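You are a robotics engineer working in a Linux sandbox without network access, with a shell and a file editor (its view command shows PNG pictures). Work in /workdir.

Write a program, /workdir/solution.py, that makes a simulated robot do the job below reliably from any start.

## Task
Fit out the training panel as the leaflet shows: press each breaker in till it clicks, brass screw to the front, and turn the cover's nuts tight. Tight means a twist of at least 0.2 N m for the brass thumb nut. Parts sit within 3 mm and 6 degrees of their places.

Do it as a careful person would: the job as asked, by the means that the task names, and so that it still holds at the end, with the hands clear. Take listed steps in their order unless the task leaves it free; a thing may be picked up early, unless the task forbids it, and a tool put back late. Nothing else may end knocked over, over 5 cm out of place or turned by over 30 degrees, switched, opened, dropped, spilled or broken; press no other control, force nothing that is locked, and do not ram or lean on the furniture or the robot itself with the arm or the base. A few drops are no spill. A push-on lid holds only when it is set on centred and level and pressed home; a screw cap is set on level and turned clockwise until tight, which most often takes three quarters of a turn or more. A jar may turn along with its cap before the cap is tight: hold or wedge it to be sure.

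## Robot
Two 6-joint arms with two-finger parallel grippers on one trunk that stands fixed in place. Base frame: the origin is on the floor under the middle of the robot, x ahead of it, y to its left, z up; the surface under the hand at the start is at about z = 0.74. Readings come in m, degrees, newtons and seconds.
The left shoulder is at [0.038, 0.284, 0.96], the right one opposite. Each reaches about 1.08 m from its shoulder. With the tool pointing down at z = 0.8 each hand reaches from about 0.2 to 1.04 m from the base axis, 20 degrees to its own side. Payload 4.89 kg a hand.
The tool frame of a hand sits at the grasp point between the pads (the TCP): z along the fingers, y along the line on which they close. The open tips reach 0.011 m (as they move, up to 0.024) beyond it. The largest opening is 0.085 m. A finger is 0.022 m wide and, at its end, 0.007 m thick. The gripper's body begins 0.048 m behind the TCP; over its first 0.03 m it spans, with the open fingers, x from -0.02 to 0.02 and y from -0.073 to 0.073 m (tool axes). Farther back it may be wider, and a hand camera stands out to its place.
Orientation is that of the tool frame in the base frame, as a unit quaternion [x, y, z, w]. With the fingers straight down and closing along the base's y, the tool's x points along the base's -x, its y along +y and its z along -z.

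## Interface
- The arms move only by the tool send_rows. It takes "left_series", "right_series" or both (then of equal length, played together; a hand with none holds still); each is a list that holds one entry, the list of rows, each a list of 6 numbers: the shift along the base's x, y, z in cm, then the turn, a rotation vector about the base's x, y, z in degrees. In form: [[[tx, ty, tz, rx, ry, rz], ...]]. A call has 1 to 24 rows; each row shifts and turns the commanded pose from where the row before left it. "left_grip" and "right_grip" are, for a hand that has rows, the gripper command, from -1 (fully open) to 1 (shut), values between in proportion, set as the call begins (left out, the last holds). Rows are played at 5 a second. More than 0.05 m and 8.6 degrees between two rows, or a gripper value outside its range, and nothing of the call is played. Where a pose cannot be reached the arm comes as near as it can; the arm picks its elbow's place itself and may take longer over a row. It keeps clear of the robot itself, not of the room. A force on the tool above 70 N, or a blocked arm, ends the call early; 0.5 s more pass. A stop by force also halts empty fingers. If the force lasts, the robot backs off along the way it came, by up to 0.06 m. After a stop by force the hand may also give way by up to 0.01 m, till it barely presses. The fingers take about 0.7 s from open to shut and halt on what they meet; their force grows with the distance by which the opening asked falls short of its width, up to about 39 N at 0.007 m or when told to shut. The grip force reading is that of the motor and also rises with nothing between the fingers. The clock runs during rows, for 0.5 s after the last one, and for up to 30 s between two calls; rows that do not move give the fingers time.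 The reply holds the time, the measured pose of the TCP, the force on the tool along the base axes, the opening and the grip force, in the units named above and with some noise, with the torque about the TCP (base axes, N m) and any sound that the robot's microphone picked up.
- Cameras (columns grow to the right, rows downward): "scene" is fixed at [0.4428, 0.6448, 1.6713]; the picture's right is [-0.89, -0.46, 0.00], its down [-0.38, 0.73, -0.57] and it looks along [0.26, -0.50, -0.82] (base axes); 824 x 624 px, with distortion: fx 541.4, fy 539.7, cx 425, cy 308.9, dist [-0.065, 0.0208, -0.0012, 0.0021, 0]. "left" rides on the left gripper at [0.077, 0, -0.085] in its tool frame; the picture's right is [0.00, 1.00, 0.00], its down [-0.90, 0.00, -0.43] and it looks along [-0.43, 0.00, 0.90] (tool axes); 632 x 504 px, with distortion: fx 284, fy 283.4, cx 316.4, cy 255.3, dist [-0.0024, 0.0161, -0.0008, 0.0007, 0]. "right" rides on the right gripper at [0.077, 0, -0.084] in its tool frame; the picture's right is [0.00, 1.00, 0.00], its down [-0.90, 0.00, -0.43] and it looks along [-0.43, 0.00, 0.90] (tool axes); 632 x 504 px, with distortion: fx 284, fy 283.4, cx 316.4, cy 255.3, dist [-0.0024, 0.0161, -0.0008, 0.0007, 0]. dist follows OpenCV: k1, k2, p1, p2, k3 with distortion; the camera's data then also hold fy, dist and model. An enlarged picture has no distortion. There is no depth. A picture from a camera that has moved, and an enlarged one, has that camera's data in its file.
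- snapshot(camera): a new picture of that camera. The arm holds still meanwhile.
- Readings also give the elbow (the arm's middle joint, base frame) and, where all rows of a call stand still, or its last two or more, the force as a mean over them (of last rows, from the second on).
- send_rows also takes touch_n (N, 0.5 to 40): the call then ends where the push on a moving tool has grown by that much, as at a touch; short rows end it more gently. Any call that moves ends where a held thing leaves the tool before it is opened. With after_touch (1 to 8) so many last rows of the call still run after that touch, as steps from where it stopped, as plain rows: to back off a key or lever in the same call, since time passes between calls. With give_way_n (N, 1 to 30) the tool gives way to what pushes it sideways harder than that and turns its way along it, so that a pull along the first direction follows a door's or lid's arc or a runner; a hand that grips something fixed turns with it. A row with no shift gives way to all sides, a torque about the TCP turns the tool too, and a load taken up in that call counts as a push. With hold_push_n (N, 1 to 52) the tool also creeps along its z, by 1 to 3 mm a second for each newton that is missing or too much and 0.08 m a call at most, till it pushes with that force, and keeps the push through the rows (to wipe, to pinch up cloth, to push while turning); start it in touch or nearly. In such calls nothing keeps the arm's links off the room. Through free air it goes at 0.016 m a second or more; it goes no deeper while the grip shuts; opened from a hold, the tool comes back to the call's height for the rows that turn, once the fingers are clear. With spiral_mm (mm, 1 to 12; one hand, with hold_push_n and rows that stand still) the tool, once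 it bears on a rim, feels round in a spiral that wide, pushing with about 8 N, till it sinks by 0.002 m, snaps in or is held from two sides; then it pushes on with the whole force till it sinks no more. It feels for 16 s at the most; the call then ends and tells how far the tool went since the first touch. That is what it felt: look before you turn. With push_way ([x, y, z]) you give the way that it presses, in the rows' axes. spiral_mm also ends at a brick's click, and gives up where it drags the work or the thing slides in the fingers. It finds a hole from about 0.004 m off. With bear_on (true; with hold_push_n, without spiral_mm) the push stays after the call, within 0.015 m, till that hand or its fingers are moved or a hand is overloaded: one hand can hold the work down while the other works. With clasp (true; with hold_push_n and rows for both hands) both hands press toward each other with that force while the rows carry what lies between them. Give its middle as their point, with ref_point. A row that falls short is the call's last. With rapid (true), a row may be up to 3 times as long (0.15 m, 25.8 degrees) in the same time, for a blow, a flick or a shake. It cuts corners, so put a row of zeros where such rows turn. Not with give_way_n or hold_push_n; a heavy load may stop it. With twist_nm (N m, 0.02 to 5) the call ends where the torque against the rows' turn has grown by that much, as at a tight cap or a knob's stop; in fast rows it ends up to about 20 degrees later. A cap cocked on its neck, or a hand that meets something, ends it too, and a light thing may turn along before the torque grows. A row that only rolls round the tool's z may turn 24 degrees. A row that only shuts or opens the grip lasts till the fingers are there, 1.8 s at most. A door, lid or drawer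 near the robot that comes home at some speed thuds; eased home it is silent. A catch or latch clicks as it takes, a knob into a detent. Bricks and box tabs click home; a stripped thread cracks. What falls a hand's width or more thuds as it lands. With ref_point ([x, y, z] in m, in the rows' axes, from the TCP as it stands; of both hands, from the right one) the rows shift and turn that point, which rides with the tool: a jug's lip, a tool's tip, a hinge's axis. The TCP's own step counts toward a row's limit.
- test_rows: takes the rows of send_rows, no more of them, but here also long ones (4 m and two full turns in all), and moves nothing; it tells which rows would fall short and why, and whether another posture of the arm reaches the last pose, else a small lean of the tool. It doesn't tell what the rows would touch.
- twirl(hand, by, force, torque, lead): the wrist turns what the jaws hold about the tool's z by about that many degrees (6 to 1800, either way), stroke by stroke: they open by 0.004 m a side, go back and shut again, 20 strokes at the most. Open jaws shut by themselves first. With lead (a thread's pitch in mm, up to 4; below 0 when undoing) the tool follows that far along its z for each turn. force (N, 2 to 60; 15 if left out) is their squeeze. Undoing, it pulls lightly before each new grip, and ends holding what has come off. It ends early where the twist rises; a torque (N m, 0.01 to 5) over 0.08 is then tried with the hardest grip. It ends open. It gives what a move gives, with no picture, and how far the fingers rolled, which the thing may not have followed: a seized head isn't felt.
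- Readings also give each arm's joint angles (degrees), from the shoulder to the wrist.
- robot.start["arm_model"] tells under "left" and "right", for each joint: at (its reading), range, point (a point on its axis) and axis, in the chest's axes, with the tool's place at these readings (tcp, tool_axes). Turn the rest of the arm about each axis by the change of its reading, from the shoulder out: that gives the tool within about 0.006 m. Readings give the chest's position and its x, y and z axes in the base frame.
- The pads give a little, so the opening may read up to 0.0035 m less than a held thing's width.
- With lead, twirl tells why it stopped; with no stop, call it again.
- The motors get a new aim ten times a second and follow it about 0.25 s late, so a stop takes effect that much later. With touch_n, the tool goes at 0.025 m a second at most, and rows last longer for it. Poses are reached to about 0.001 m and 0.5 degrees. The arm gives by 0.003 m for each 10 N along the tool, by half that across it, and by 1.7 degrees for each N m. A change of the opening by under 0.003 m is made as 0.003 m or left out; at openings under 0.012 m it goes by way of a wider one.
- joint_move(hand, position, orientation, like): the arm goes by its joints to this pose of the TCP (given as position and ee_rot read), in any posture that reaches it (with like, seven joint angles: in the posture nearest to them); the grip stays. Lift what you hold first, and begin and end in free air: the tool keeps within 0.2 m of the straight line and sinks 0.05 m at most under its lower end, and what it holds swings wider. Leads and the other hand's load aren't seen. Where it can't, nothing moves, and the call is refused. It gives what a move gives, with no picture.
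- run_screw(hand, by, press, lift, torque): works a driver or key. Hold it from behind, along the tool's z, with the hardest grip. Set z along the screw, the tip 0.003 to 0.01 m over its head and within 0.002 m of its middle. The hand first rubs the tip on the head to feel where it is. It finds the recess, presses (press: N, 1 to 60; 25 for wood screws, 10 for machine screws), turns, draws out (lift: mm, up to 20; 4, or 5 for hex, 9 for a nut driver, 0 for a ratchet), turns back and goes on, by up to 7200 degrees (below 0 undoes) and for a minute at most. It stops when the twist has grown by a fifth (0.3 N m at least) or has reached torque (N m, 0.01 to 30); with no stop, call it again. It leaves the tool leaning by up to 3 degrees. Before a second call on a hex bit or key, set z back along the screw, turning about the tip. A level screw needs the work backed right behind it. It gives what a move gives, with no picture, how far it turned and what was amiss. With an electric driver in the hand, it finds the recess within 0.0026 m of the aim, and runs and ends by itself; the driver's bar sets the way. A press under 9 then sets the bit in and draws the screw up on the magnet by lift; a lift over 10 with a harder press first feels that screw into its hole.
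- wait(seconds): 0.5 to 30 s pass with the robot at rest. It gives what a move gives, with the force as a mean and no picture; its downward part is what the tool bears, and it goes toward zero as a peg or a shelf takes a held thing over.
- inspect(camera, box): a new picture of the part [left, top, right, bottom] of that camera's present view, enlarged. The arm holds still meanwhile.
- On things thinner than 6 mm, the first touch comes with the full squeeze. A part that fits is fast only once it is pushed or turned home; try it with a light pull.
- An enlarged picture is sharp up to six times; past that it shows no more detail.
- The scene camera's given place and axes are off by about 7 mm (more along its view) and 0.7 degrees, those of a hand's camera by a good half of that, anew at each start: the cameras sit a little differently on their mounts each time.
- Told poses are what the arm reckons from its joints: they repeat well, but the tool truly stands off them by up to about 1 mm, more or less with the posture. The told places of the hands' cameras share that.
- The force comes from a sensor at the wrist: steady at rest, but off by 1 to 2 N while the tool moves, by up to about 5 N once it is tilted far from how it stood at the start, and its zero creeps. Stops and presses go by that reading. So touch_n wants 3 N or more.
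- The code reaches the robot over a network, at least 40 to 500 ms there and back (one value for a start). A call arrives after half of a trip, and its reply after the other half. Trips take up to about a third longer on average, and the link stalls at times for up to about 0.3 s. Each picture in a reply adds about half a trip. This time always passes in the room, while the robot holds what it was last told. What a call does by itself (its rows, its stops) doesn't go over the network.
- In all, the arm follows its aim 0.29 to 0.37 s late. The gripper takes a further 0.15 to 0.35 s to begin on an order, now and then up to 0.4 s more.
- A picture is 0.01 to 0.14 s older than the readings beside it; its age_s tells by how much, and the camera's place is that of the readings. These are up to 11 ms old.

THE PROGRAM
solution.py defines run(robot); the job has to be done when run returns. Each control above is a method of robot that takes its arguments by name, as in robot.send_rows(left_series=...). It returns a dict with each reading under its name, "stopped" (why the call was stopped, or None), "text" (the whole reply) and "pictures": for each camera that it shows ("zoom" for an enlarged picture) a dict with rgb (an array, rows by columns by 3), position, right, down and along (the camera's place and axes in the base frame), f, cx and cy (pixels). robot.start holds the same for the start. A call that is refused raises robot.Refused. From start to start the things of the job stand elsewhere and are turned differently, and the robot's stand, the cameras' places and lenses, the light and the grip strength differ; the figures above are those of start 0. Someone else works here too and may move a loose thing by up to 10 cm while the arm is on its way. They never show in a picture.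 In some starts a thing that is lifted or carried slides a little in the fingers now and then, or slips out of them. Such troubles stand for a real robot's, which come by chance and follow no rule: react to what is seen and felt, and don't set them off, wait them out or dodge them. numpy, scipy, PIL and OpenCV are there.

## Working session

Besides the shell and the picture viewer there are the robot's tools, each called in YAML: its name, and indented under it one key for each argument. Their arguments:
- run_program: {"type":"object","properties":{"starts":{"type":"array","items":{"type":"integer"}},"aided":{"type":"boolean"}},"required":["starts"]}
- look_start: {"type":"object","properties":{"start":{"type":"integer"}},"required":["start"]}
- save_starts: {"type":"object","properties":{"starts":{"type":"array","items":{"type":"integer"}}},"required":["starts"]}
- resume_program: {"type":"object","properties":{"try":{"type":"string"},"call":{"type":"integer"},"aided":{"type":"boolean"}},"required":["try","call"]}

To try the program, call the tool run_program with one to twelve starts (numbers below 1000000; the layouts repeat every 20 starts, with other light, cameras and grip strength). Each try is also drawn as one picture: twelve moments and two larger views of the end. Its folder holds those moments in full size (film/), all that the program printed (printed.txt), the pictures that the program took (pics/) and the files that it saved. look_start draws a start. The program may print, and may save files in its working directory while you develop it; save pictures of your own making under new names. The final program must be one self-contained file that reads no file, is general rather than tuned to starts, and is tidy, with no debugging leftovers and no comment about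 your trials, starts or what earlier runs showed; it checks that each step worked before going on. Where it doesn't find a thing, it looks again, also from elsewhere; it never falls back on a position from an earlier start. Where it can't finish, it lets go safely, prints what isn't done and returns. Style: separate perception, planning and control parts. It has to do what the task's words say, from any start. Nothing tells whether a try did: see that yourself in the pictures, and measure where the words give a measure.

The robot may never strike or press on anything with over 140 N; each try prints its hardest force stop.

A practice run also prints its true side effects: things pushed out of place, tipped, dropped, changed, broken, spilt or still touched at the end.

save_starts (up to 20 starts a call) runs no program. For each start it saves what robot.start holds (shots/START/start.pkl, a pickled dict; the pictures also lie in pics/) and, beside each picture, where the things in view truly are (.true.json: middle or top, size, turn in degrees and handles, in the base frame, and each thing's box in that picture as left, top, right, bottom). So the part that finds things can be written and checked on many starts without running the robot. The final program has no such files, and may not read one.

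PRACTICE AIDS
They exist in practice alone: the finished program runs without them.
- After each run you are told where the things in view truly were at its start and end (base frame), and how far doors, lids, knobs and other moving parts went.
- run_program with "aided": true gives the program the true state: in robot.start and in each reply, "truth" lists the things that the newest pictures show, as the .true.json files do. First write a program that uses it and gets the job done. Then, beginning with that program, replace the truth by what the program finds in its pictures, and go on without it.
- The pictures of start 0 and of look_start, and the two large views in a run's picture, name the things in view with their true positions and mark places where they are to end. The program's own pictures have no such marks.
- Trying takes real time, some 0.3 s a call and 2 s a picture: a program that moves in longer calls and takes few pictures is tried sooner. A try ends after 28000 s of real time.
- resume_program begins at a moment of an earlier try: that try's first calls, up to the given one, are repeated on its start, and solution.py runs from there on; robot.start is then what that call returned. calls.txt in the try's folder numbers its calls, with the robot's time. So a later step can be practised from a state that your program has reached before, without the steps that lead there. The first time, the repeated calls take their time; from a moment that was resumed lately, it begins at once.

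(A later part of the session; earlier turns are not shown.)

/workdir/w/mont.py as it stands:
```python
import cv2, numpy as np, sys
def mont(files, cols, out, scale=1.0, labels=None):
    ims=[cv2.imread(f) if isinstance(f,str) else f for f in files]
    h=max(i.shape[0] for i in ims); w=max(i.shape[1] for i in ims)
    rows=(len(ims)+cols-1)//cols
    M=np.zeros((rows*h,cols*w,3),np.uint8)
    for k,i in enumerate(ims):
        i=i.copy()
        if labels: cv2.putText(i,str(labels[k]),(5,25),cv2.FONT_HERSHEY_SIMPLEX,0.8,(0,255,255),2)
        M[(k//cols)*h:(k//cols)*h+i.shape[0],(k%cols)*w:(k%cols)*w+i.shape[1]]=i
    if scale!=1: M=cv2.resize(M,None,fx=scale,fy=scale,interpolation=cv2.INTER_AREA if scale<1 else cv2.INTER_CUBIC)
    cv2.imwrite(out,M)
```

View /workdir/w/scene_0.png

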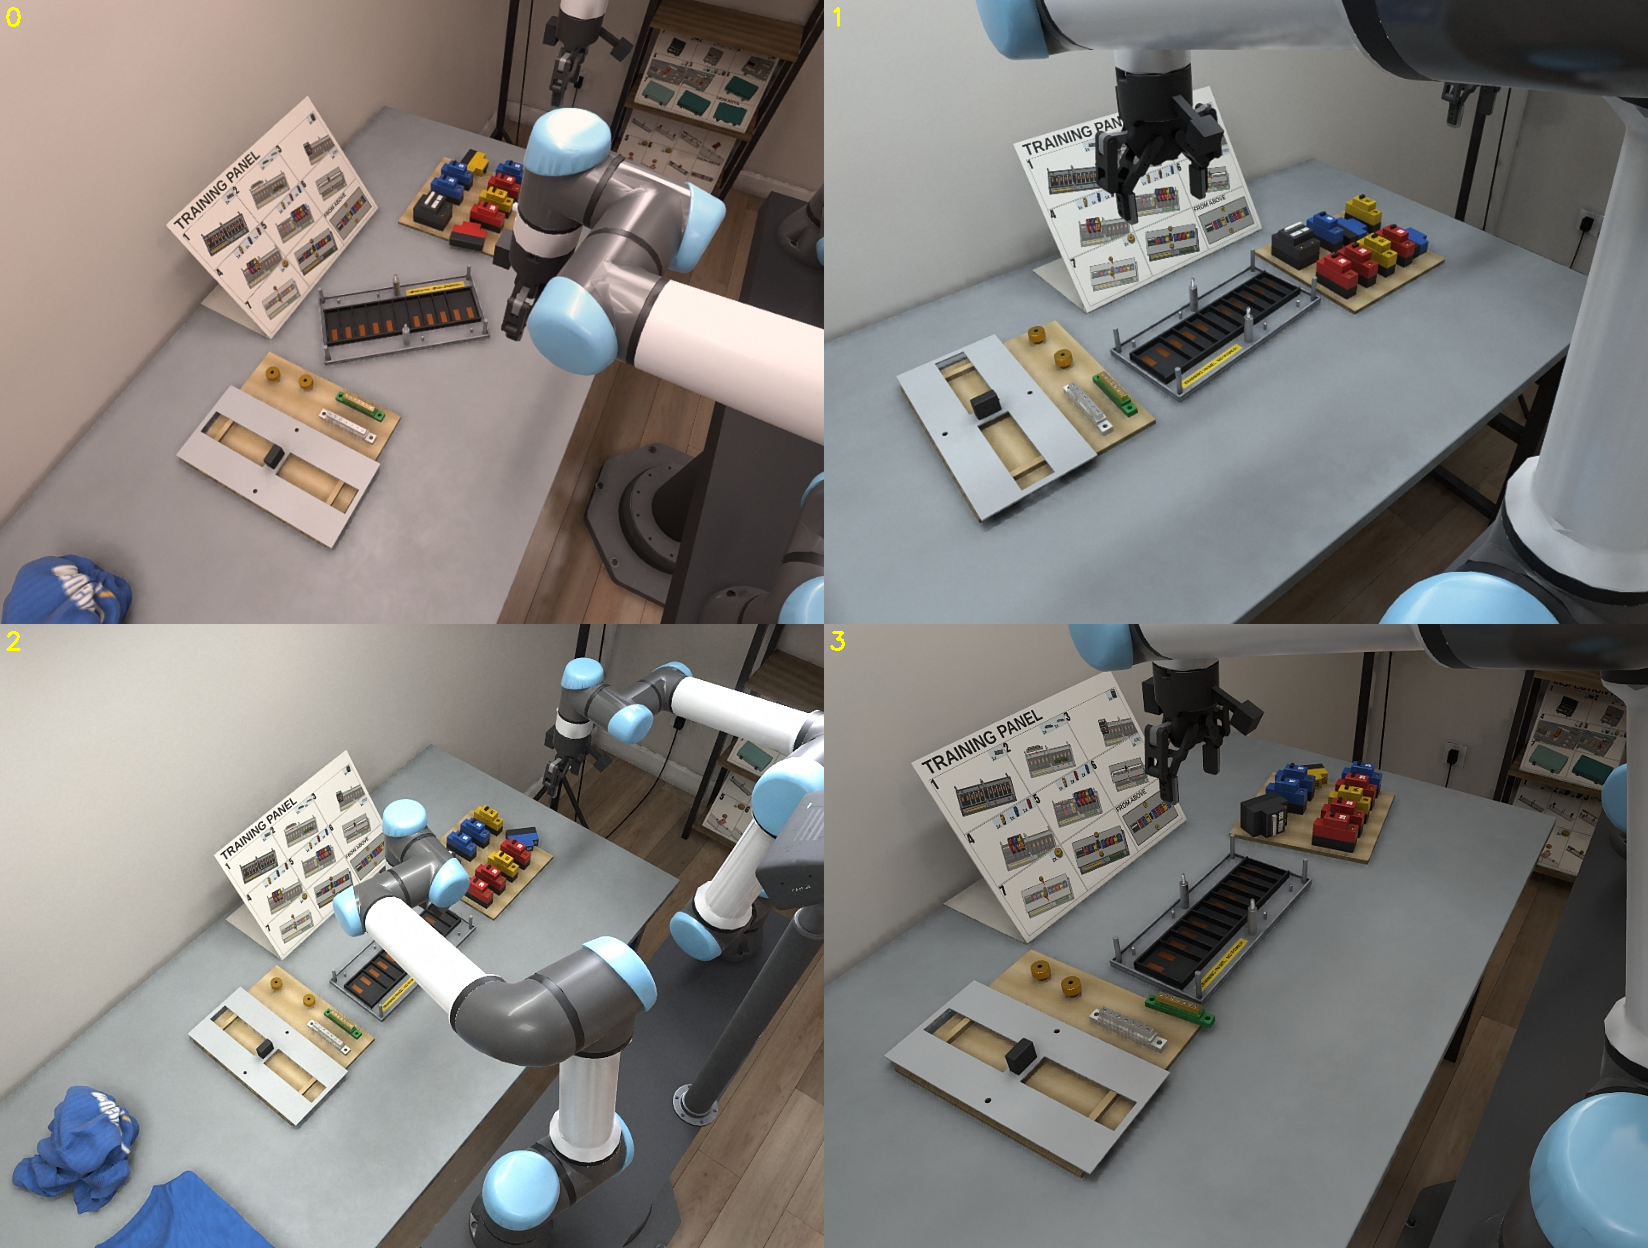

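View /workdir/w/scene_4.png

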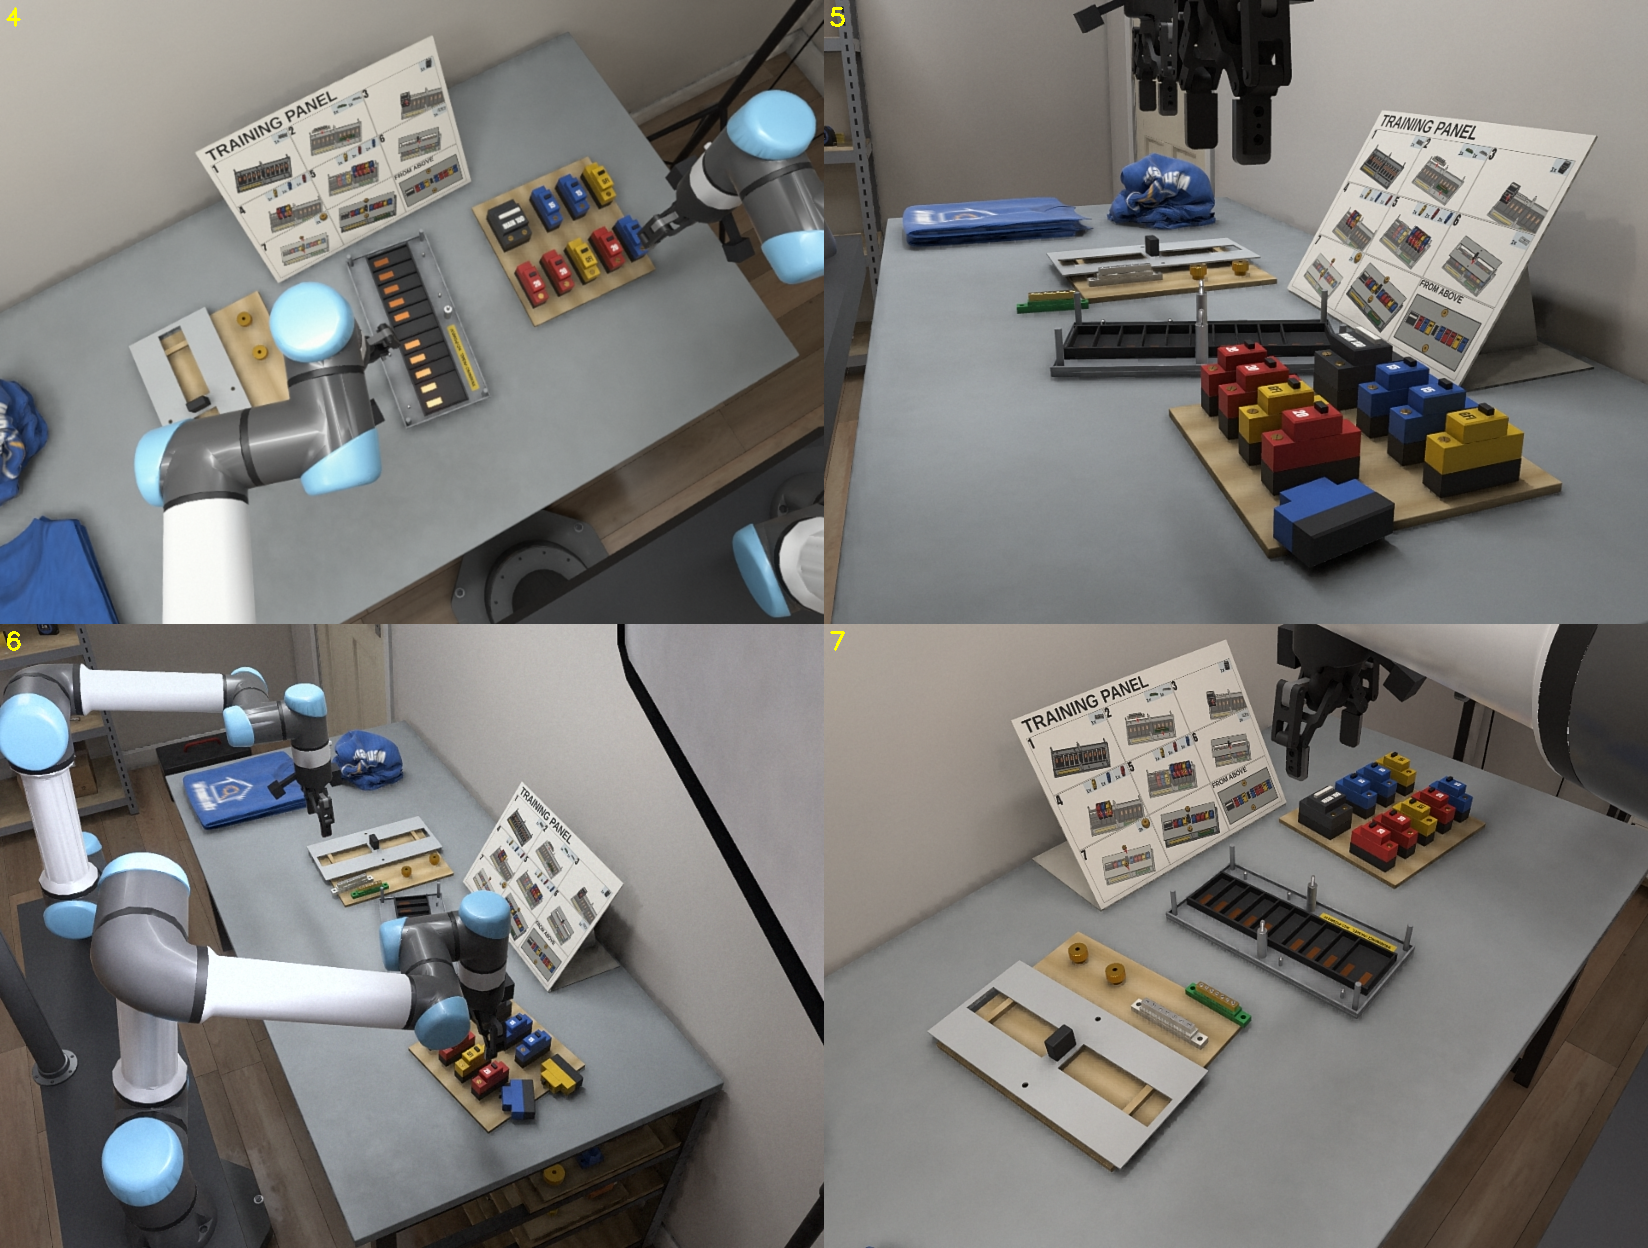

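```bash
cd /workdir; python3 -c "
import json,pickle
for i in range(20):
    th={}
    for c in ['scene','left','right']:
        for t in json.load(open(f'shots/{i}/pics/000_{c}.true.json'))['things']:
            th[(t['name'],tuple(t['centre']))]=t
    d=pickle.load(open(f'shots/{i}/start.pkl','rb'))
    print('---',i,len(th),d['left_position'],d['right_position'], d['pictures']['left']['f'], d['pictures']['left']['rgb'].shape)
    for t in th.values():
        n=t['name']
        if 'breaker' in n and 'board' not in n and t['tilt']==0 and t['foot_top_z'][0]==0.749 : 
            b=[x for x in th.values() if x['name']=='breaker board']
            if not b or abs(b[0]['yaw']-t['yaw'])<3: continue
        print('  ',t['name'][:8].ljust(8),t['centre'],t['yaw'],t['tilt'],t['foot_top_z'][0],end=';')
    print()
"
```

```text
--- 0 16 [0.5208, 0.2093, 1.0573] [0.6371, -0.2806, 1.0787] 284.0 (504, 632, 3)
   training [0.78, 0.126, 0.776] 38.0 0 0.74;   neutral  [0.75, 0.382, 0.762] 0.0 0 0.749;   ground b [0.75, 0.338, 0.762] 0.0 0 0.749;   panel co [0.825, 0.494, 0.774] 0.0 0 0.758;   ground f [0.834, -0.355, 0.761] -134.0 90 0.749;   twenty a [0.749, -0.135, 0.761] -81.0 90 0.749;   brass th [0.864, 0.345, 0.759] 11.0 0 0.749;   brass th [0.93, 0.36, 0.759] -90.0 0 0.749;   breaker  [0.792, -0.238, 0.744] -89.0 0 0.74;
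--- 1 16 [0.5736, 0.2719, 1.068] [0.5549, -0.3054, 1.0402] 284.0 (504, 632, 3)
   training [0.684, 0.116, 0.776] -83.0 0 0.74;   neutral  [0.65, 0.382, 0.762] 0.0 0 0.749;   ground b [0.65, 0.338, 0.762] 0.0 0 0.749;   panel co [0.725, 0.494, 0.774] 0.0 0 0.758;   fifteen  [0.743, -0.258, 0.761] -97.0 90 0.749;   fifteen  [0.642, -0.317, 0.761] -93.0 90 0.749;   brass th [0.76, 0.36, 0.759] -90.0 0 0.749;   brass th [0.841, 0.365, 0.759] 115.0 0 0.749;   breaker  [0.695, -0.206, 0.744] -90.0 0 0.74;
--- 2 16 [0.5471, 0.1225, 1.0123] [0.5082, -0.3636, 1.0458] 284.0 (504, 632, 3)
   training [0.618, 0.06, 0.776] -91.0 0 0.74;   neutral  [0.6, 0.332, 0.762] 0.0 0 0.749;   ground b [0.6, 0.288, 0.762] 0.0 0 0.749;   panel co [0.675, 0.444, 0.774] 0.0 0 0.758;   fifteen  [0.605, -0.389, 0.761] 179.0 90 0.749;   brass th [0.693, 0.295, 0.759] 123.0 0 0.749;   brass th [0.78, 0.31, 0.759] -90.0 0 0.749;   breaker  [0.65, -0.278, 0.744] -90.0 0 0.74;
--- 3 16 [0.6232, 0.1233, 1.0147] [0.6117, -0.451, 1.0937] 284.0 (504, 632, 3)
   training [0.625, 0.07, 0.776] -90.0 0 0.74;   neutral  [0.598, 0.329, 0.762] 2.0 0 0.749;   ground b [0.56, 0.265, 0.762] 7.0 0 0.749;   panel co [0.668, 0.444, 0.774] 2.0 0 0.758;   main bre [0.691, -0.199, 0.775] 152.0 90 0.749;   ground f [0.707, -0.397, 0.761] 152.0 90 0.749;   brass th [0.708, 0.311, 0.759] -88.0 0 0.749;   brass th [0.767, 0.309, 0.759] -28.0 0 0.749;   panel le [0.938, 0.055, 0.873] -90.0 0 0.74;
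--- 4 16 [0.6046, 0.1189, 1.0098] [0.563, -0.3898, 1.0033] 284.0 (504, 632, 3)
   training [0.67, -0.008, 0.776] -8.0 0 0.74;   neutral  [0.534, 0.234, 0.753] -65.0 0 0.74;   ground b [0.651, 0.201, 0.758] 161.0 14 0.74;   panel co [0.725, 0.394, 0.774] 0.0 0 0.758;   brass th [0.76, 0.26, 0.759] -90.0 0 0.749;   brass th [0.83, 0.26, 0.759] -90.0 0 0.749;   breaker  [0.689, -0.334, 0.744] -93.0 0 0.74;
--- 5 16 [0.5512, 0.0986, 1.0233] [0.455, -0.4011, 1.0284] 284.0 (504, 632, 3)
   training [0.563, -0.03, 0.776] 161.0 0 0.74;   neutral  [0.545, 0.278, 0.762] 1.0 0 0.749;   ground b [0.423, 0.204, 0.753] -7.0 0 0.74;   panel co [0.618, 0.391, 0.774] 1.0 0 0.758;   fifteen  [0.518, -0.438, 0.761] -105.0 90 0.749;   brass th [0.655, 0.258, 0.759] -89.0 0 0.749;   brass th [0.725, 0.258, 0.759] -89.0 0 0.749;   breaker  [0.602, -0.32, 0.744] -91.0 0 0.74;
--- 6 16 [0.5657, 0.1984, 1.0706] [0.6318, -0.4134, 1.0019] 284.0 (504, 632, 3)
   training [0.736, 0.071, 0.776] 73.0 0 0.74;   neutral  [0.667, 0.326, 0.762] 5.0 0 0.749;   ground b [0.7, 0.288, 0.762] 0.0 0 0.749;   panel co [0.775, 0.444, 0.774] 0.0 0 0.758;   ground f [0.825, -0.407, 0.761] -114.0 90 0.749;   fifteen  [0.724, -0.419, 0.761] -162.0 90 0.749;   brass th [0.81, 0.31, 0.759] -90.0 0 0.749;   brass th [0.896, 0.325, 0.759] -32.0 0 0.749;   breaker  [0.743, -0.301, 0.744] -77.0 0 0.74;
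--- 7 16 [0.559, 0.044, 1.0929] [0.5761, -0.3593, 1.0328] 284.0 (504, 632, 3)
   training [0.641, -0.017, 0.776] 3.0 0 0.74;   neutral  [0.644, 0.222, 0.762] 6.0 0 0.749;   ground b [0.618, 0.158, 0.762] 4.0 0 0.749;   panel co [0.707, 0.341, 0.774] 6.0 0 0.758;   brass th [0.756, 0.211, 0.759] -84.0 0 0.749;   brass th [0.825, 0.218, 0.759] -84.0 0 0.749;   breaker  [0.693, -0.353, 0.744] -96.0 0 0.74;
--- 8 16 [0.6547, 0.1702, 1.0388] [0.6869, -0.3714, 1.0158] 284.0 (504, 632, 3)
   training [0.7, 0.062, 0.776] -95.0 0 0.74;   neutral  [0.65, 0.332, 0.762] 0.0 0 0.749;   ground b [0.522, 0.257, 0.753] 96.0 0 0.74;   panel co [0.725, 0.444, 0.774] 0.0 0 0.758;   brass th [0.748, 0.308, 0.759] -99.0 0 0.749;   brass th [0.83, 0.31, 0.759] -90.0 0 0.749;   breaker  [0.695, -0.256, 0.744] -90.0 0 0.74;
--- 9 16 [0.5444, 0.1341, 1.0662] [0.6877, -0.3965, 1.0188] 284.0 (504, 632, 3)
   training [0.668, 0.083, 0.776] -93.0 0 0.74;   neutral  [0.65, 0.332, 0.762] 0.0 0 0.749;   ground b [0.65, 0.288, 0.762] 0.0 0 0.749;   panel co [0.725, 0.444, 0.774] 0.0 0 0.758;   twenty a [0.62, -0.149, 0.761] 95.0 90 0.749;   brass th [0.76, 0.31, 0.759] -90.0 0 0.749;   brass th [0.83, 0.31, 0.759] -90.0 0 0.749;   breaker  [0.695, -0.275, 0.744] -92.0 0 0.74;
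--- 10 16 [0.5363, 0.1632, 1.0553] [0.5068, -0.2388, 1.0798] 284.0 (504, 632, 3)
   training [0.601, 0.066, 0.776] 153.0 0 0.74;   neutral  [0.519, 0.346, 0.762] -3.0 0 0.749;   ground b [0.583, 0.291, 0.762] -2.0 0 0.749;   panel co [0.664, 0.444, 0.774] -2.0 0 0.758;   fifteen  [0.691, -0.295, 0.761] 84.0 90 0.749;   twenty a [0.585, -0.135, 0.761] 87.0 90 0.749;   brass th [0.694, 0.309, 0.759] -92.0 0 0.749;   brass th [0.77, 0.322, 0.759] 5.0 0 0.749;   breaker  [0.645, -0.256, 0.744] -90.0 0 0.74;
--- 11 16 [0.6075, 0.0829, 1.0049] [0.5236, -0.3632, 1.07] 284.0 (504, 632, 3)
   training [0.768, 0.028, 0.776] -88.0 0 0.74;   neutral  [0.7, 0.282, 0.762] 0.0 0 0.749;   ground b [0.7, 0.238, 0.762] 0.0 0 0.749;   panel co [0.775, 0.394, 0.774] 0.0 0 0.758;   brass th [0.797, 0.244, 0.759] 85.0 0 0.749;   brass th [0.874, 0.24, 0.759] 179.0 0 0.749;   breaker  [0.74, -0.341, 0.744] -91.0 0 0.74;
--- 12 16 [0.522, 0.2035, 1.0502] [0.6513, -0.3284, 1.0183] 284.0 (504, 632, 3)
   training [0.613, 0.06, 0.776] 84.0 0 0.74;   neutral  [0.584, 0.331, 0.762] -179.0 0 0.749;   ground b [0.596, 0.282, 0.762] 6.0 0 0.749;   panel co [0.655, 0.444, 0.774] 6.0 0 0.758;   ground f [0.594, -0.251, 0.783] 81.0 0 0.749;   brass th [0.703, 0.314, 0.759] -84.0 0 0.749;   brass th [0.773, 0.321, 0.759] -84.0 0 0.749;   breaker  [0.645, -0.256, 0.744] -90.0 0 0.74;
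--- 13 16 [0.5535, 0.0921, 1.0261] [0.5968, -0.4939, 0.9911] 284.0 (504, 632, 3)
   training [0.617, -0.034, 0.776] -94.0 0 0.74;   neutral  [0.378, 0.141, 0.753] 67.0 0 0.74;   ground b [0.517, 0.201, 0.762] 75.0 0 0.749;   panel co [0.625, 0.344, 0.774] 0.0 0 0.758;   fifteen  [0.511, -0.48, 0.761] -116.0 90 0.749;   brass th [0.64, 0.219, 0.759] 159.0 0 0.749;   brass th [0.73, 0.21, 0.759] -90.0 0 0.749;   breaker  [0.595, -0.356, 0.744] -90.0 0 0.74;
--- 14 16 [0.591, 0.1895, 1.0308] [0.6071, -0.3875, 1.0902] 284.0 (504, 632, 3)
   training [0.748, 0.068, 0.776] -88.0 0 0.74;   neutral  [0.752, 0.335, 0.762] -179.0 0 0.749;   ground b [0.748, 0.281, 0.762] 4.0 0 0.749;   panel co [0.812, 0.442, 0.774] 4.0 0 0.758;   ground f [0.873, -0.378, 0.761] 20.0 90 0.749;   brass th [0.856, 0.311, 0.759] -86.0 0 0.749;   brass th [0.936, 0.307, 0.759] 42.0 0 0.749;   breaker  [0.804, -0.268, 0.744] -92.0 0 0.74;
--- 15 16 [0.554, 0.0826, 0.9932] [0.5532, -0.3876, 1.0501] 284.0 (504, 632, 3)
   training [0.606, 0.019, 0.776] 127.0 0 0.74;   neutral  [0.6, 0.282, 0.762] 0.0 0 0.749;   ground b [0.511, 0.252, 0.76] -178.0 8 0.74;   panel co [0.675, 0.394, 0.774] 0.0 0 0.758;   twenty a [0.561, -0.402, 0.761] -108.0 90 0.749;   brass th [0.71, 0.26, 0.759] -90.0 0 0.749;   brass th [0.762, 0.266, 0.759] 159.0 0 0.749;   breaker  [0.645, -0.34, 0.744] -84.0 0 0.74;
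--- 16 16 [0.5559, 0.0702, 1.0902] [0.5067, -0.3902, 1.0042] 284.0 (504, 632, 3)
   training [0.733, -0.018, 0.776] -91.0 0 0.74;   neutral  [0.7, 0.232, 0.762] 0.0 0 0.749;   ground b [0.7, 0.188, 0.762] 0.0 0 0.749;   panel co [0.775, 0.344, 0.774] 0.0 0 0.758;   main bre [0.837, -0.296, 0.775] -27.0 90 0.749;   brass th [0.81, 0.21, 0.759] -90.0 0 0.749;   brass th [0.88, 0.21, 0.759] -90.0 0 0.749;   breaker  [0.74, -0.361, 0.744] -101.0 0 0.74;
--- 17 16 [0.5543, 0.0831, 1.0174] [0.4266, -0.4316, 1.0369] 284.0 (504, 632, 3)
   training [0.673, -0.081, 0.776] -19.0 0 0.74;   neutral  [0.651, 0.149, 0.762] 4.0 0 0.749;   ground b [0.613, 0.1, 0.762] -160.0 0 0.749;   panel co [0.716, 0.278, 0.774] 3.0 0 0.758;   brass th [0.758, 0.146, 0.759] -87.0 0 0.749;   brass th [0.828, 0.15, 0.759] -87.0 0 0.749;   cover bo [0.718, 0.23, 0.749] -87.0 0 0.74;
--- 18 16 [0.5341, 0.17, 1.0619] [0.5521, -0.3599, 0.9929] 284.0 (504, 632, 3)
   training [0.712, 0.091, 0.776] 7.0 0 0.74;   neutral  [0.698, 0.312, 0.762] 1.0 0 0.749;   ground b [0.669, 0.253, 0.762] -12.0 0 0.749;   panel co [0.771, 0.426, 0.774] 1.0 0 0.758;   brass th [0.806, 0.302, 0.759] -60.0 0 0.749;   brass th [0.878, 0.294, 0.759] -89.0 0 0.749;   breaker  [0.751, -0.273, 0.744] -86.0 0 0.74;
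--- 19 16 [0.5451, 0.1302, 1.0628] [0.5452, -0.3221, 1.047] 284.0 (504, 632, 3)
   training [0.759, 0.061, 0.776] -94.0 0 0.74;   neutral  [0.732, 0.325, 0.762] -3.0 0 0.749;   ground b [0.73, 0.281, 0.762] -3.0 0 0.749;   panel co [0.813, 0.433, 0.774] -3.0 0 0.758;   brass th [0.859, 0.291, 0.759] 139.0 0 0.749;   brass th [0.92, 0.267, 0.759] 157.0 0 0.749;   breaker  [0.795, -0.256, 0.744] -90.0 0 0.74;
```

```bash
cd /workdir/w; python3 -c "
from mont import *
r=list(range(8,20))
mont([f'../shots/{i}/pics/000_scene.png' for i in r],3,f'scene_8.png',scale=0.75,labels=r)
"
```

```text
(no output)
```

View /workdir/w/scene_8.png

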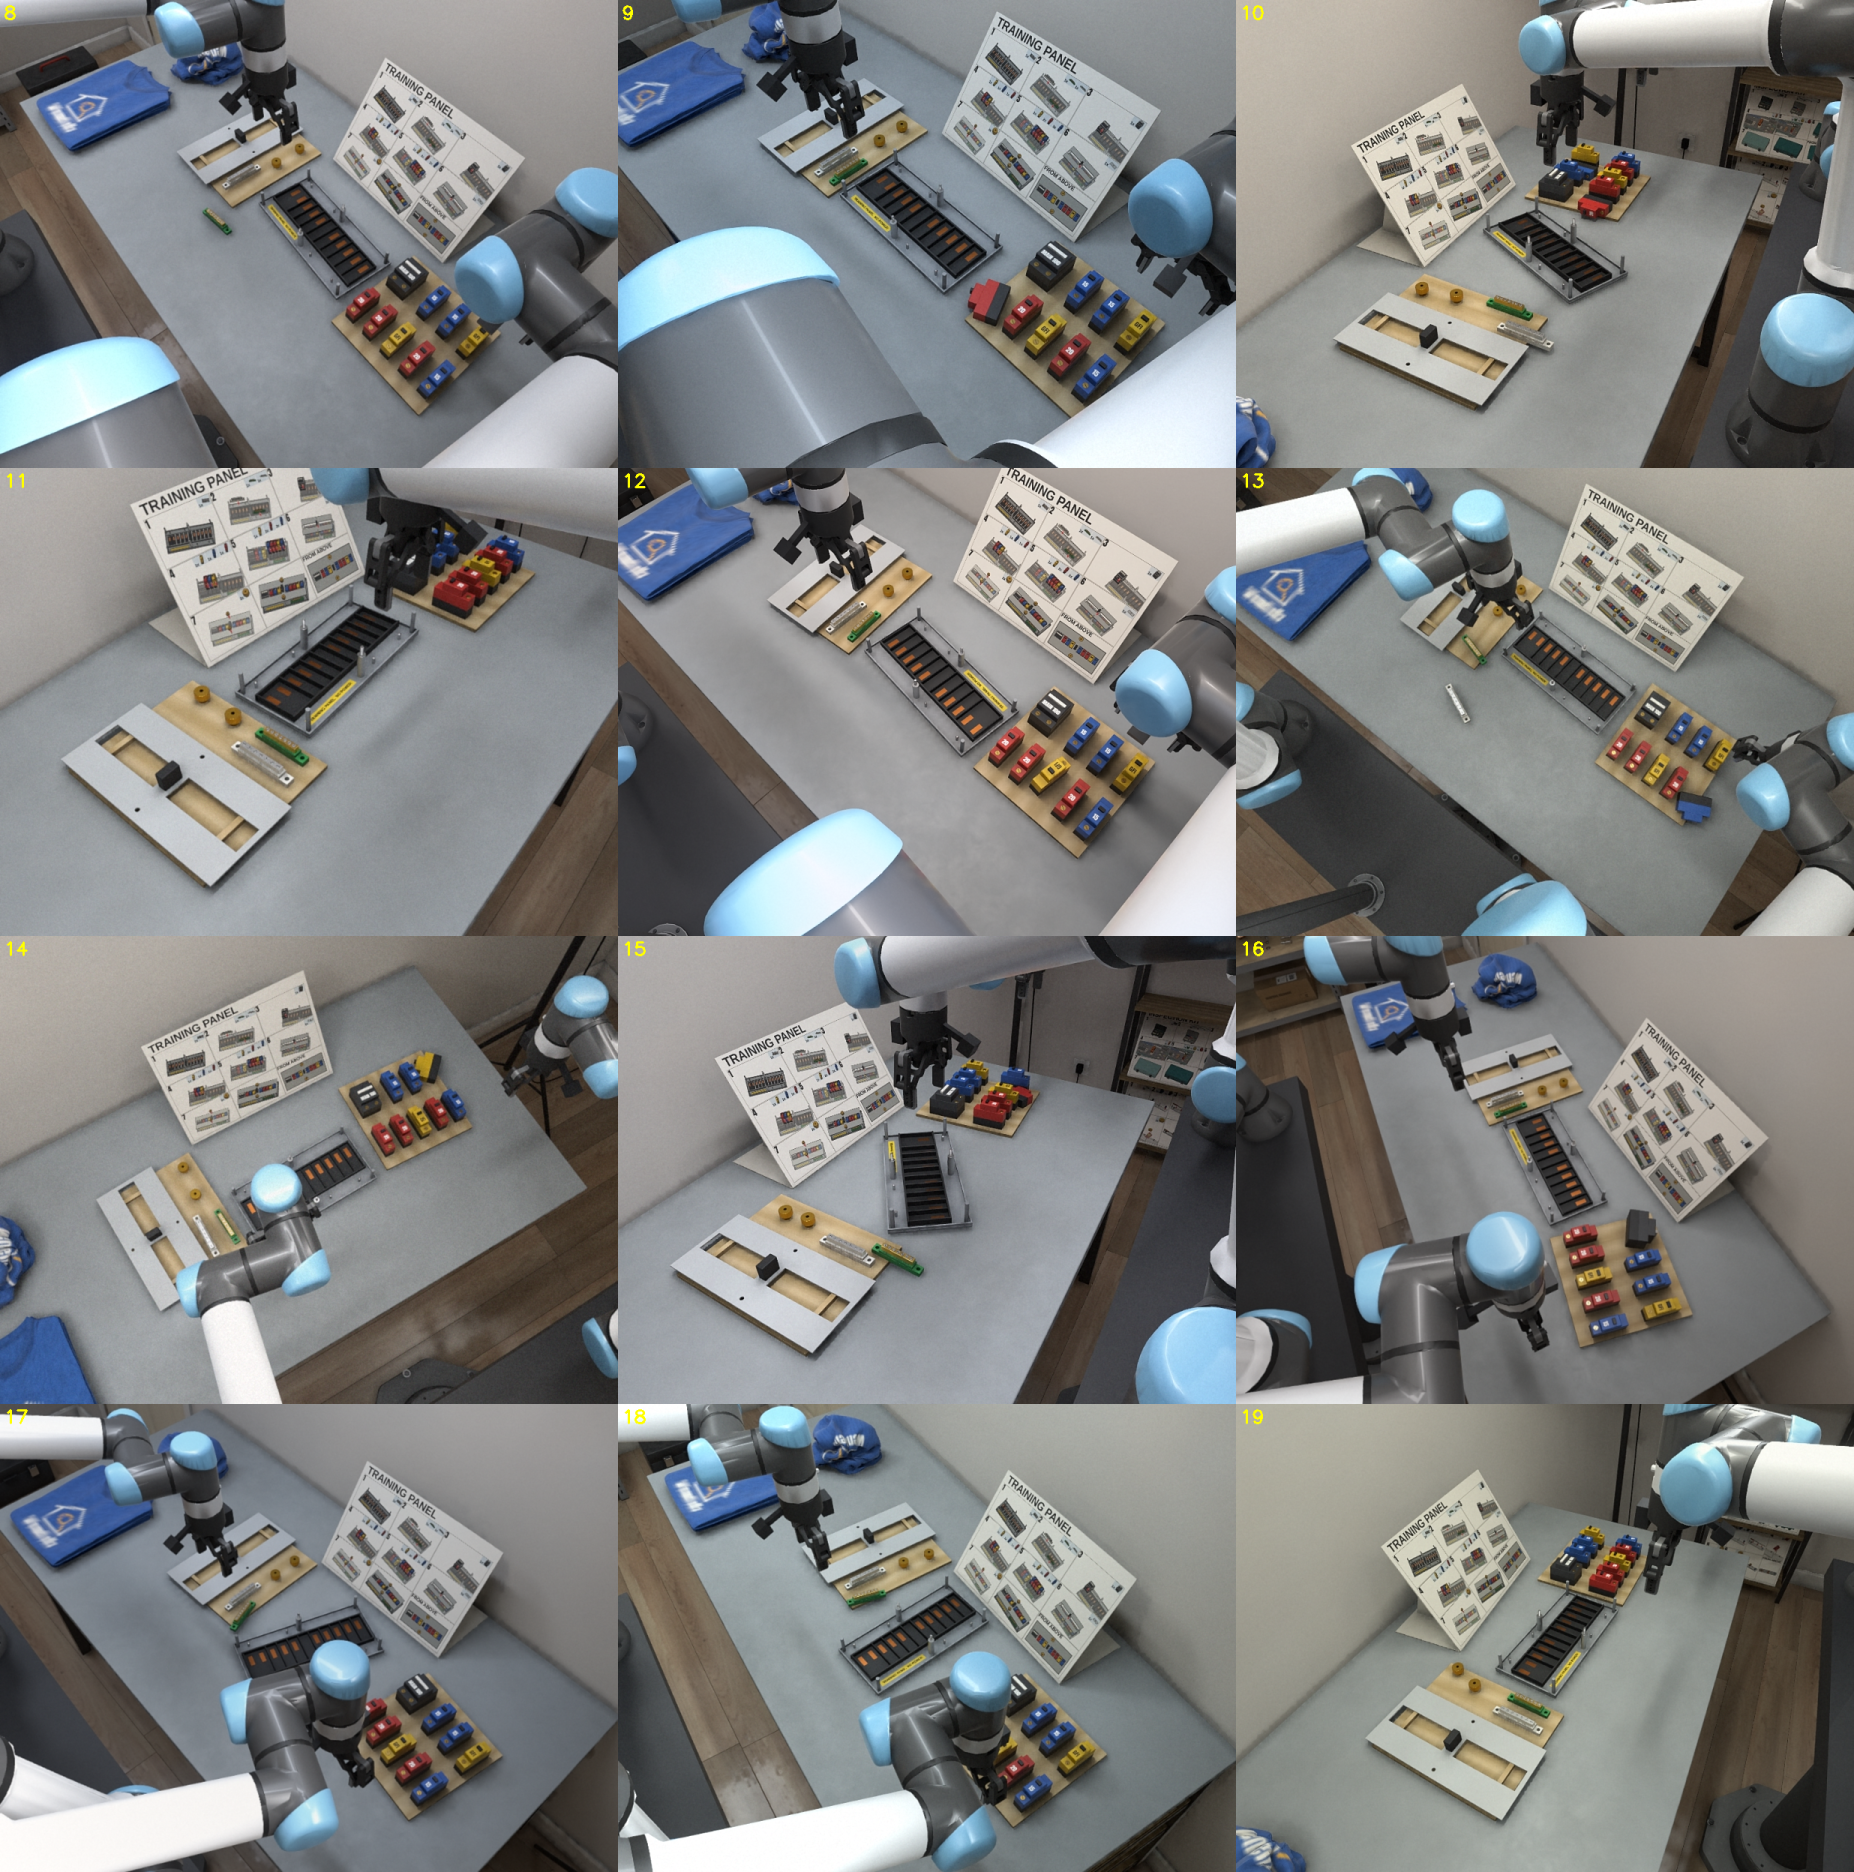

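```bash
cd /workdir; cat > w/lib0.py <<'E'
import numpy as np, cv2, pickle, time
from scipy.spatial.transform import Rotation as Rot

def down(yaw, pitch=0.0):
    """tool pointing down; yaw 0: closing along base y; pitch>0 leans the fingers away from the camera side"""
    return Rot.from_euler('z',yaw,degrees=True)*Rot.from_euler('y',-pitch,degrees=True)*Rot.from_quat([0,1,0,0])

class Arm:
    def __init__(s, robot, side, st):
        s.r=robot; s.side=side; s.st=st
        s.p=np.array(st['last'][side+'_position']); s.R=Rot.from_quat(st['last'][side+'_ee_rot'])
    def read(s,k): return np.array(s.st['last'][s.side+'_'+k])
    def rows(s,p,R,step=0.045,turn=8.0):
        d=np.asarray(p)-s.p; rv=(R*s.R.inv()).as_rotvec(degrees=True)
        n=int(max(1,np.ceil(np.linalg.norm(d)/step),np.ceil(np.linalg.norm(rv)/turn)))
        return [list(map(float,np.r_[d/n*100,rv/n]))]*n
    def send(s,rows,grip=None,**kw):
        a={s.side+'_series':[rows]}
        if grip is not None: a[s.side+'_grip']=float(grip)
        o=s.r.send_rows(**a,**kw); s.st['last']=o
        return o
    def sync(s):
        s.p=s.read('position'); s.R=Rot.from_quat(s.read('ee_rot'))
    def move(s,p,R=None,grip=None,step=0.045,turn=8.0,hold=0,**kw):
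        R=s.R if R is None else R
        rows=s.rows(p,R,step,turn)+[[0]*6]*hold
        for i in range(0,len(rows),24):
            o=s.send(rows[i:i+24],grip,**kw)
            if o['stopped']:
                s.sync(); return o
        s.p=np.array(p,float); s.R=R
        return o
def thing(truth,name):
    return [t for t in truth if t['name']==name]
E
cat > w/e1.py <<'E'
def run(robot):
    st={'last':robot.start}
    print(robot.start.keys())
    print(robot.start.get('truth'))
    L=Arm(robot,'left',st); Rr=Arm(robot,'right',st)
    o=L.move([0.72,0.055,0.98],down(0,30))
    print(o['text']); print(o.keys(), o['pictures'].keys())
    o=robot.snapshot(camera='left'); print(o['text']); print(o.get('truth'))
    o=robot.inspect(camera='left',box=[150,100,480,370]); print(o['text']); print({k:(v if k!='rgb' else v.shape) for k,v in o['pictures']['zoom'].items()})
    for b in ([190,130,320,235],[310,130,440,235],[190,220,320,325],[310,220,440,325]):
        robot.inspect(camera='left',box=b)
    o=L.move([0.62,0.07,0.92],down(0,-20)); print(o['text'])
    robot.snapshot(camera='left')
    robot.inspect(camera='left',box=[160,130,470,380])
E
cat w/lib0.py w/e1.py > solution.py
```

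```text
(no output)
```

run_program:
  starts: [3]
  aided: true

```text
start 3: the program ran to its end; ended at 5 s after 10 calls; force stops 0; side effects: none; picture: runs/002_start3/film.png
truly, at the start (base frame, m): training panel middle [0.625, 0.07, 0.776], turned -90.0 degrees; neutral bar middle [0.598, 0.329, 0.762], turned 2.0 degrees; ground bar middle [0.56, 0.265, 0.762], turned 7.0 degrees; panel cover middle [0.668, 0.444, 0.774], turned 2.0 degrees; main breaker middle [0.691, -0.199, 0.775], turned 152.0 degrees; twenty amp breaker middle [0.57, -0.262, 0.783], turned -79.0 degrees; fifteen amp breaker middle [0.706, -0.336, 0.783], turned -79.0 degrees; ground fault breaker middle [0.707, -0.397, 0.761], turned 152.0 degrees; fifteen amp breaker middle [0.696, -0.281, 0.783], turned -79.0 degrees; twenty amp breaker middle [0.589, -0.364, 0.783], turned -79.0 degrees; twenty amp breaker middle [0.56, -0.211, 0.783], turned -79.0 degrees; ground fault breaker middle [0.58, -0.313, 0.783], turned -79.0 degrees; fifteen amp breaker middle [0.599, -0.416, 0.783], turned -79.0 degrees; brass thumb nut middle [0.708, 0.311, 0.759], turned -88.0 degrees; brass thumb nut middle [0.767, 0.309, 0.759], turned -28.0 degrees; panel leaflet middle [0.938, 0.055, 0.873], turned -90.0 degrees
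truly, at the end (base frame, m): training panel middle [0.625, 0.07, 0.776], turned -90.0 degrees; neutral bar middle [0.598, 0.329, 0.762], turned 2.0 degrees; ground bar middle [0.56, 0.265, 0.762], turned 7.0 degrees; panel cover middle [0.668, 0.444, 0.774], turned 2.0 degrees; main breaker middle [0.691, -0.199, 0.775], turned 152.0 degrees; twenty amp breaker middle [0.57, -0.262, 0.783], turned -79.0 degrees; fifteen amp breaker middle [0.706, -0.336, 0.783], turned -79.0 degrees; ground fault breaker middle [0.707, -0.397, 0.761], turned 152.0 degrees; fifteen amp breaker middle [0.696, -0.281, 0.783], turned -79.0 degrees; twenty amp breaker middle [0.589, -0.364, 0.783], turned -79.0 degrees; twenty amp breaker middle [0.56, -0.211, 0.783], turned -79.0 degrees; ground fault breaker middle [0.58, -0.313, 0.783], turned -79.0 degrees; fifteen amp breaker middle [0.599, -0.416, 0.783], turned -79.0 degrees; brass thumb nut middle [0.708, 0.311, 0.759], turned -88.0 degrees; brass thumb nut middle [0.767, 0.309, 0.759], turned -28.0 degrees; panel leaflet middle [0.938, 0.055, 0.873], turned -90.0 degrees
068], 'yaw': -79.0, 'tilt': 0, 'foot_top_z': [0.749, 0.817]}, {'name': 'ground fault breaker', 'centre': [0.707, -0.397, 0.761], 'size': [0.025, 0.076, 0.068], 'yaw': 152.0, 'tilt': 90, 'foot_top_z': [0.749, 0.774]}, {'name': 'fifteen amp breaker', 'centre': [0.696, -0.281, 0.783], 'size': [0.025, 0.076, 0.068], 'yaw': -79.0, 'tilt': 0, 'foot_top_z': [0.749, 0.817]}, {'name': 'twenty amp breaker', 'centre': [0.589, -0.364, 0.783], 'size': [0.025, 0.076, 0.068], 'yaw': -79.0, 'tilt': 0, 'foot_top_z': [0.749, 0.817]}, {'name': 'twenty amp breaker', 'centre': [0.56, -0.211, 0.783], 'size': [0.025, 0.076, 0.068], 'yaw': -79.0, 'tilt': 0, 'foot_top_z': [0.749, 0.817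]}, {'name': 'ground fault breaker', 'centre': [0.58, -0.313, 0.783], 'size': [0.025, 0.076, 0.068], 'yaw': -79.0, 'tilt': 0, 'foot_top_z': [0.749, 0.817]}, {'name': 'fifteen amp breaker', 'centre': [0.599, -0.416, 0.783], 'size': [0.025, 0.076, 0.068], 'yaw': -79.0, 'tilt': 0, 'foot_top_z': [0.749, 0.817]}, {'name': 'brass thumb nut', 'centre': [0.708, 0.311, 0.759], 'size': [0.026, 0.026, 0.021], 'yaw': -88.0, 'tilt': 0, 'foot_top_z': [0.749, 0.77]}, {'name': 'brass thumb nut', 'centre': [0.767, 0.309, 0.759], 'size': [0.026, 0.026, 0.021], 'yaw': -28.0, 'tilt': 0, 'foot_top_z': [0.749, 0.77]}, {'name': 'panel leaflet', 'centre': [0.938, 0.055, 0.873], 'size': [0.42, 0.193, 0.265], 'yaw': -90.0, 'tilt': 0, 'foot_top_z': [0.74, 1.005]}]
1.87 times; it has an f, cx and cy of its own
{'position': array([0.611 , 0.054 , 1.0147]), 'right': array([-1.6e-03,  1.0e+00,  9.0e-04]), 'down': array([5.673e-01, 1.000e-04, 8.236e-01]), 'along': array([ 0.8236,  0.0017, -0.5673]), 'f': 529.9, 'cx': 318.9, 'cy': 289.6, 'age_s': 0.02, 'rgb': (504, 632, 3)}
clock: 4.8
left_position: [0.6199, 0.0691, 0.9199]
left_ee_rot: [-0.001, 0.985, 0.001, -0.172]
left_contact_force: [0.9, 0.9, 0.6]
left_torque: [-0.11, 0.1, 0.03]
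left_opening: 0.0852
left_gripper_force: 0.0
left_joint angles: [18.1, 36.3, 0.0, 71.8, 89.3, 84.0, 17.2]
left_elbow: [0.2971, 0.3351, 1.3019]
right_position: [0.6116, -0.4512, 1.0937]
right_ee_rot: [0.0, 1.0, 0.0, 0.0]
right_contact_force: [0.0, -0.4, 0.1]
right_torque: [0.04, 0.0, 0.0]
right_opening: 0.0852
right_gripper_force: 0.0
right_joint angles: [-17.3, 6.3, 0.0, 90.5, 96.9, 90.0, -17.3]
right_elbow: [0.107, -0.4269, 1.3819]
left joints allow a turn about the tool's z of: [190.0, -150.0]
chest position: [0.0001, 0.0, 0.9601]
chest axes: [[1.0, 0.0, -0.0001], [0.0, 1.0, 0.0], [0.0001, 0.0, 1.0]]
```

```bash
cd /workdir; ls -R runs/002_start3 | head -70; cat runs/002_start3/calls.txt; cut -c1-200 runs/002_start3/printed.txt | head -60
```

```text
runs/002_start3:
calls.txt
film
film.png
pics
printed.txt
solution.py

runs/002_start3/film:
00_0s.png
01_0s.png
02_0s.png
03_5s.png
04_5s.png
05_5s.png
06_5s.png
07_5s.png
08_5s.png
09_5s.png
10_5s.png
11_5s.png

runs/002_start3/pics:
000_left.json
000_left.png
000_right.json
000_right.png
000_scene.json
000_scene.png
002_left.json
002_left.png
003_zoom.json
003_zoom.png
004_zoom.json
004_zoom.png
005_zoom.json
005_zoom.png
006_zoom.json
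006_zoom.png
007_zoom.json
007_zoom.png
009_left.json
009_left.png
010_zoom.json
010_zoom.png
1 1.9 s send_rows
2 2.0 s snapshot
3 2.1 s inspect
4 2.2 s inspect
5 2.4 s inspect
6 2.5 s inspect
7 2.6 s inspect
8 4.8 s send_rows
9 4.8 s snapshot
10 5.2 s inspect
dict_keys(['stopped', 'text', 'clock', 'left_position', 'left_ee_rot', 'left_contact_force', 'left_torque', 'left_opening', 'left_gripper_force', 'left_joint angles', 'left_elbow', 'right_position', '
[{'name': 'training panel', 'centre': [0.625, 0.07, 0.776], 'size': [0.332, 0.16, 0.073], 'yaw': -90.0, 'tilt': 0, 'foot_top_z': [0.74, 0.813]}, {'name': 'neutral bar', 'centre': [0.598, 0.329, 0.762]
clock: 1.9
left_position: [0.7194, 0.0543, 0.98]
left_ee_rot: [0.0, 0.966, -0.001, 0.26]
left_contact_force: [-0.7, 0.2, 0.1]
left_torque: [-0.01, -0.12, 0.0]
left_opening: 0.0852
left_gripper_force: 0.0
left_joint angles: [22.3, 28.9, 0.0, 90.1, 147.2, 100.8, 19.5]
left_elbow: [0.248, 0.336, 1.3319]
right_position: [0.6114, -0.4514, 1.0939]
right_ee_rot: [0.0, 1.0, 0.0, 0.0]
right_contact_force: [-0.2, -0.1, 0.2]
right_torque: [0.01, -0.03, 0.0]
right_opening: 0.0852
right_gripper_force: 0.0
right_joint angles: [-17.3, 6.3, 0.0, 90.5, 96.9, 90.0, -17.3]
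right_elbow: [0.107, -0.4269, 1.3819]
left joints allow a turn about the tool's z of: [190.0, -150.0]
chest position: [-0.0, 0.0, 0.9601]
chest axes: [[1.0, -0.0001, 0.0], [0.0001, 1.0, 0.0], [0.0, 0.0, 1.0]]
dict_keys(['stopped', 'text', 'clock', 'left_position', 'left_ee_rot', 'left_contact_force', 'left_torque', 'left_opening', 'left_gripper_force', 'left_joint angles', 'left_elbow', 'right_position', '
taken
[{'name': 'training panel', 'centre': [0.625, 0.07, 0.776], 'size': [0.332, 0.16, 0.073], 'yaw': -90.0, 'tilt': 0, 'foot_top_z': [0.74, 0.813]}, {'name': 'neutral bar', 'centre': [0.598, 0.329, 0.762]
1.87 times; it has an f, cx and cy of its own
{'position': array([0.611 , 0.054 , 1.0147]), 'right': array([-1.6e-03,  1.0e+00,  9.0e-04]), 'down': array([5.673e-01, 1.000e-04, 8.236e-01]), 'along': array([ 0.8236,  0.0017, -0.5673]), 'f': 529.9,
clock: 4.8
left_position: [0.6199, 0.0691, 0.9199]
left_ee_rot: [-0.001, 0.985, 0.001, -0.172]
left_contact_force: [0.9, 0.9, 0.6]
left_torque: [-0.11, 0.1, 0.03]
left_opening: 0.0852
left_gripper_force: 0.0
left_joint angles: [18.1, 36.3, 0.0, 71.8, 89.3, 84.0, 17.2]
left_elbow: [0.2971, 0.3351, 1.3019]
right_position: [0.6116, -0.4512, 1.0937]
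right_ee_rot: [0.0, 1.0, 0.0, 0.0]
right_contact_force: [0.0, -0.4, 0.1]
right_torque: [0.04, 0.0, 0.0]
right_opening: 0.0852
right_gripper_force: 0.0
right_joint angles: [-17.3, 6.3, 0.0, 90.5, 96.9, 90.0, -17.3]
right_elbow: [0.107, -0.4269, 1.3819]
left joints allow a turn about the tool's z of: [190.0, -150.0]
chest position: [0.0001, 0.0, 0.9601]
chest axes: [[1.0, 0.0, -0.0001], [0.0, 1.0, 0.0], [0.0001, 0.0, 1.0]]
```

```bash
cd /workdir/w; python3 -c "
from mont import *
P='../runs/002_start3/pics/'
r=lambda f: cv2.imread(P+f)[::-1,::-1]
mont([r('002_left.png'),r('003_zoom.png'),r('009_left.png'),r('010_zoom.png')],2,'a.png')
mont([r('007_zoom.png'),r('006_zoom.png'),r('005_zoom.png'),r('004_zoom.png')],2,'b.png')
"
```

```text
(no output)
```

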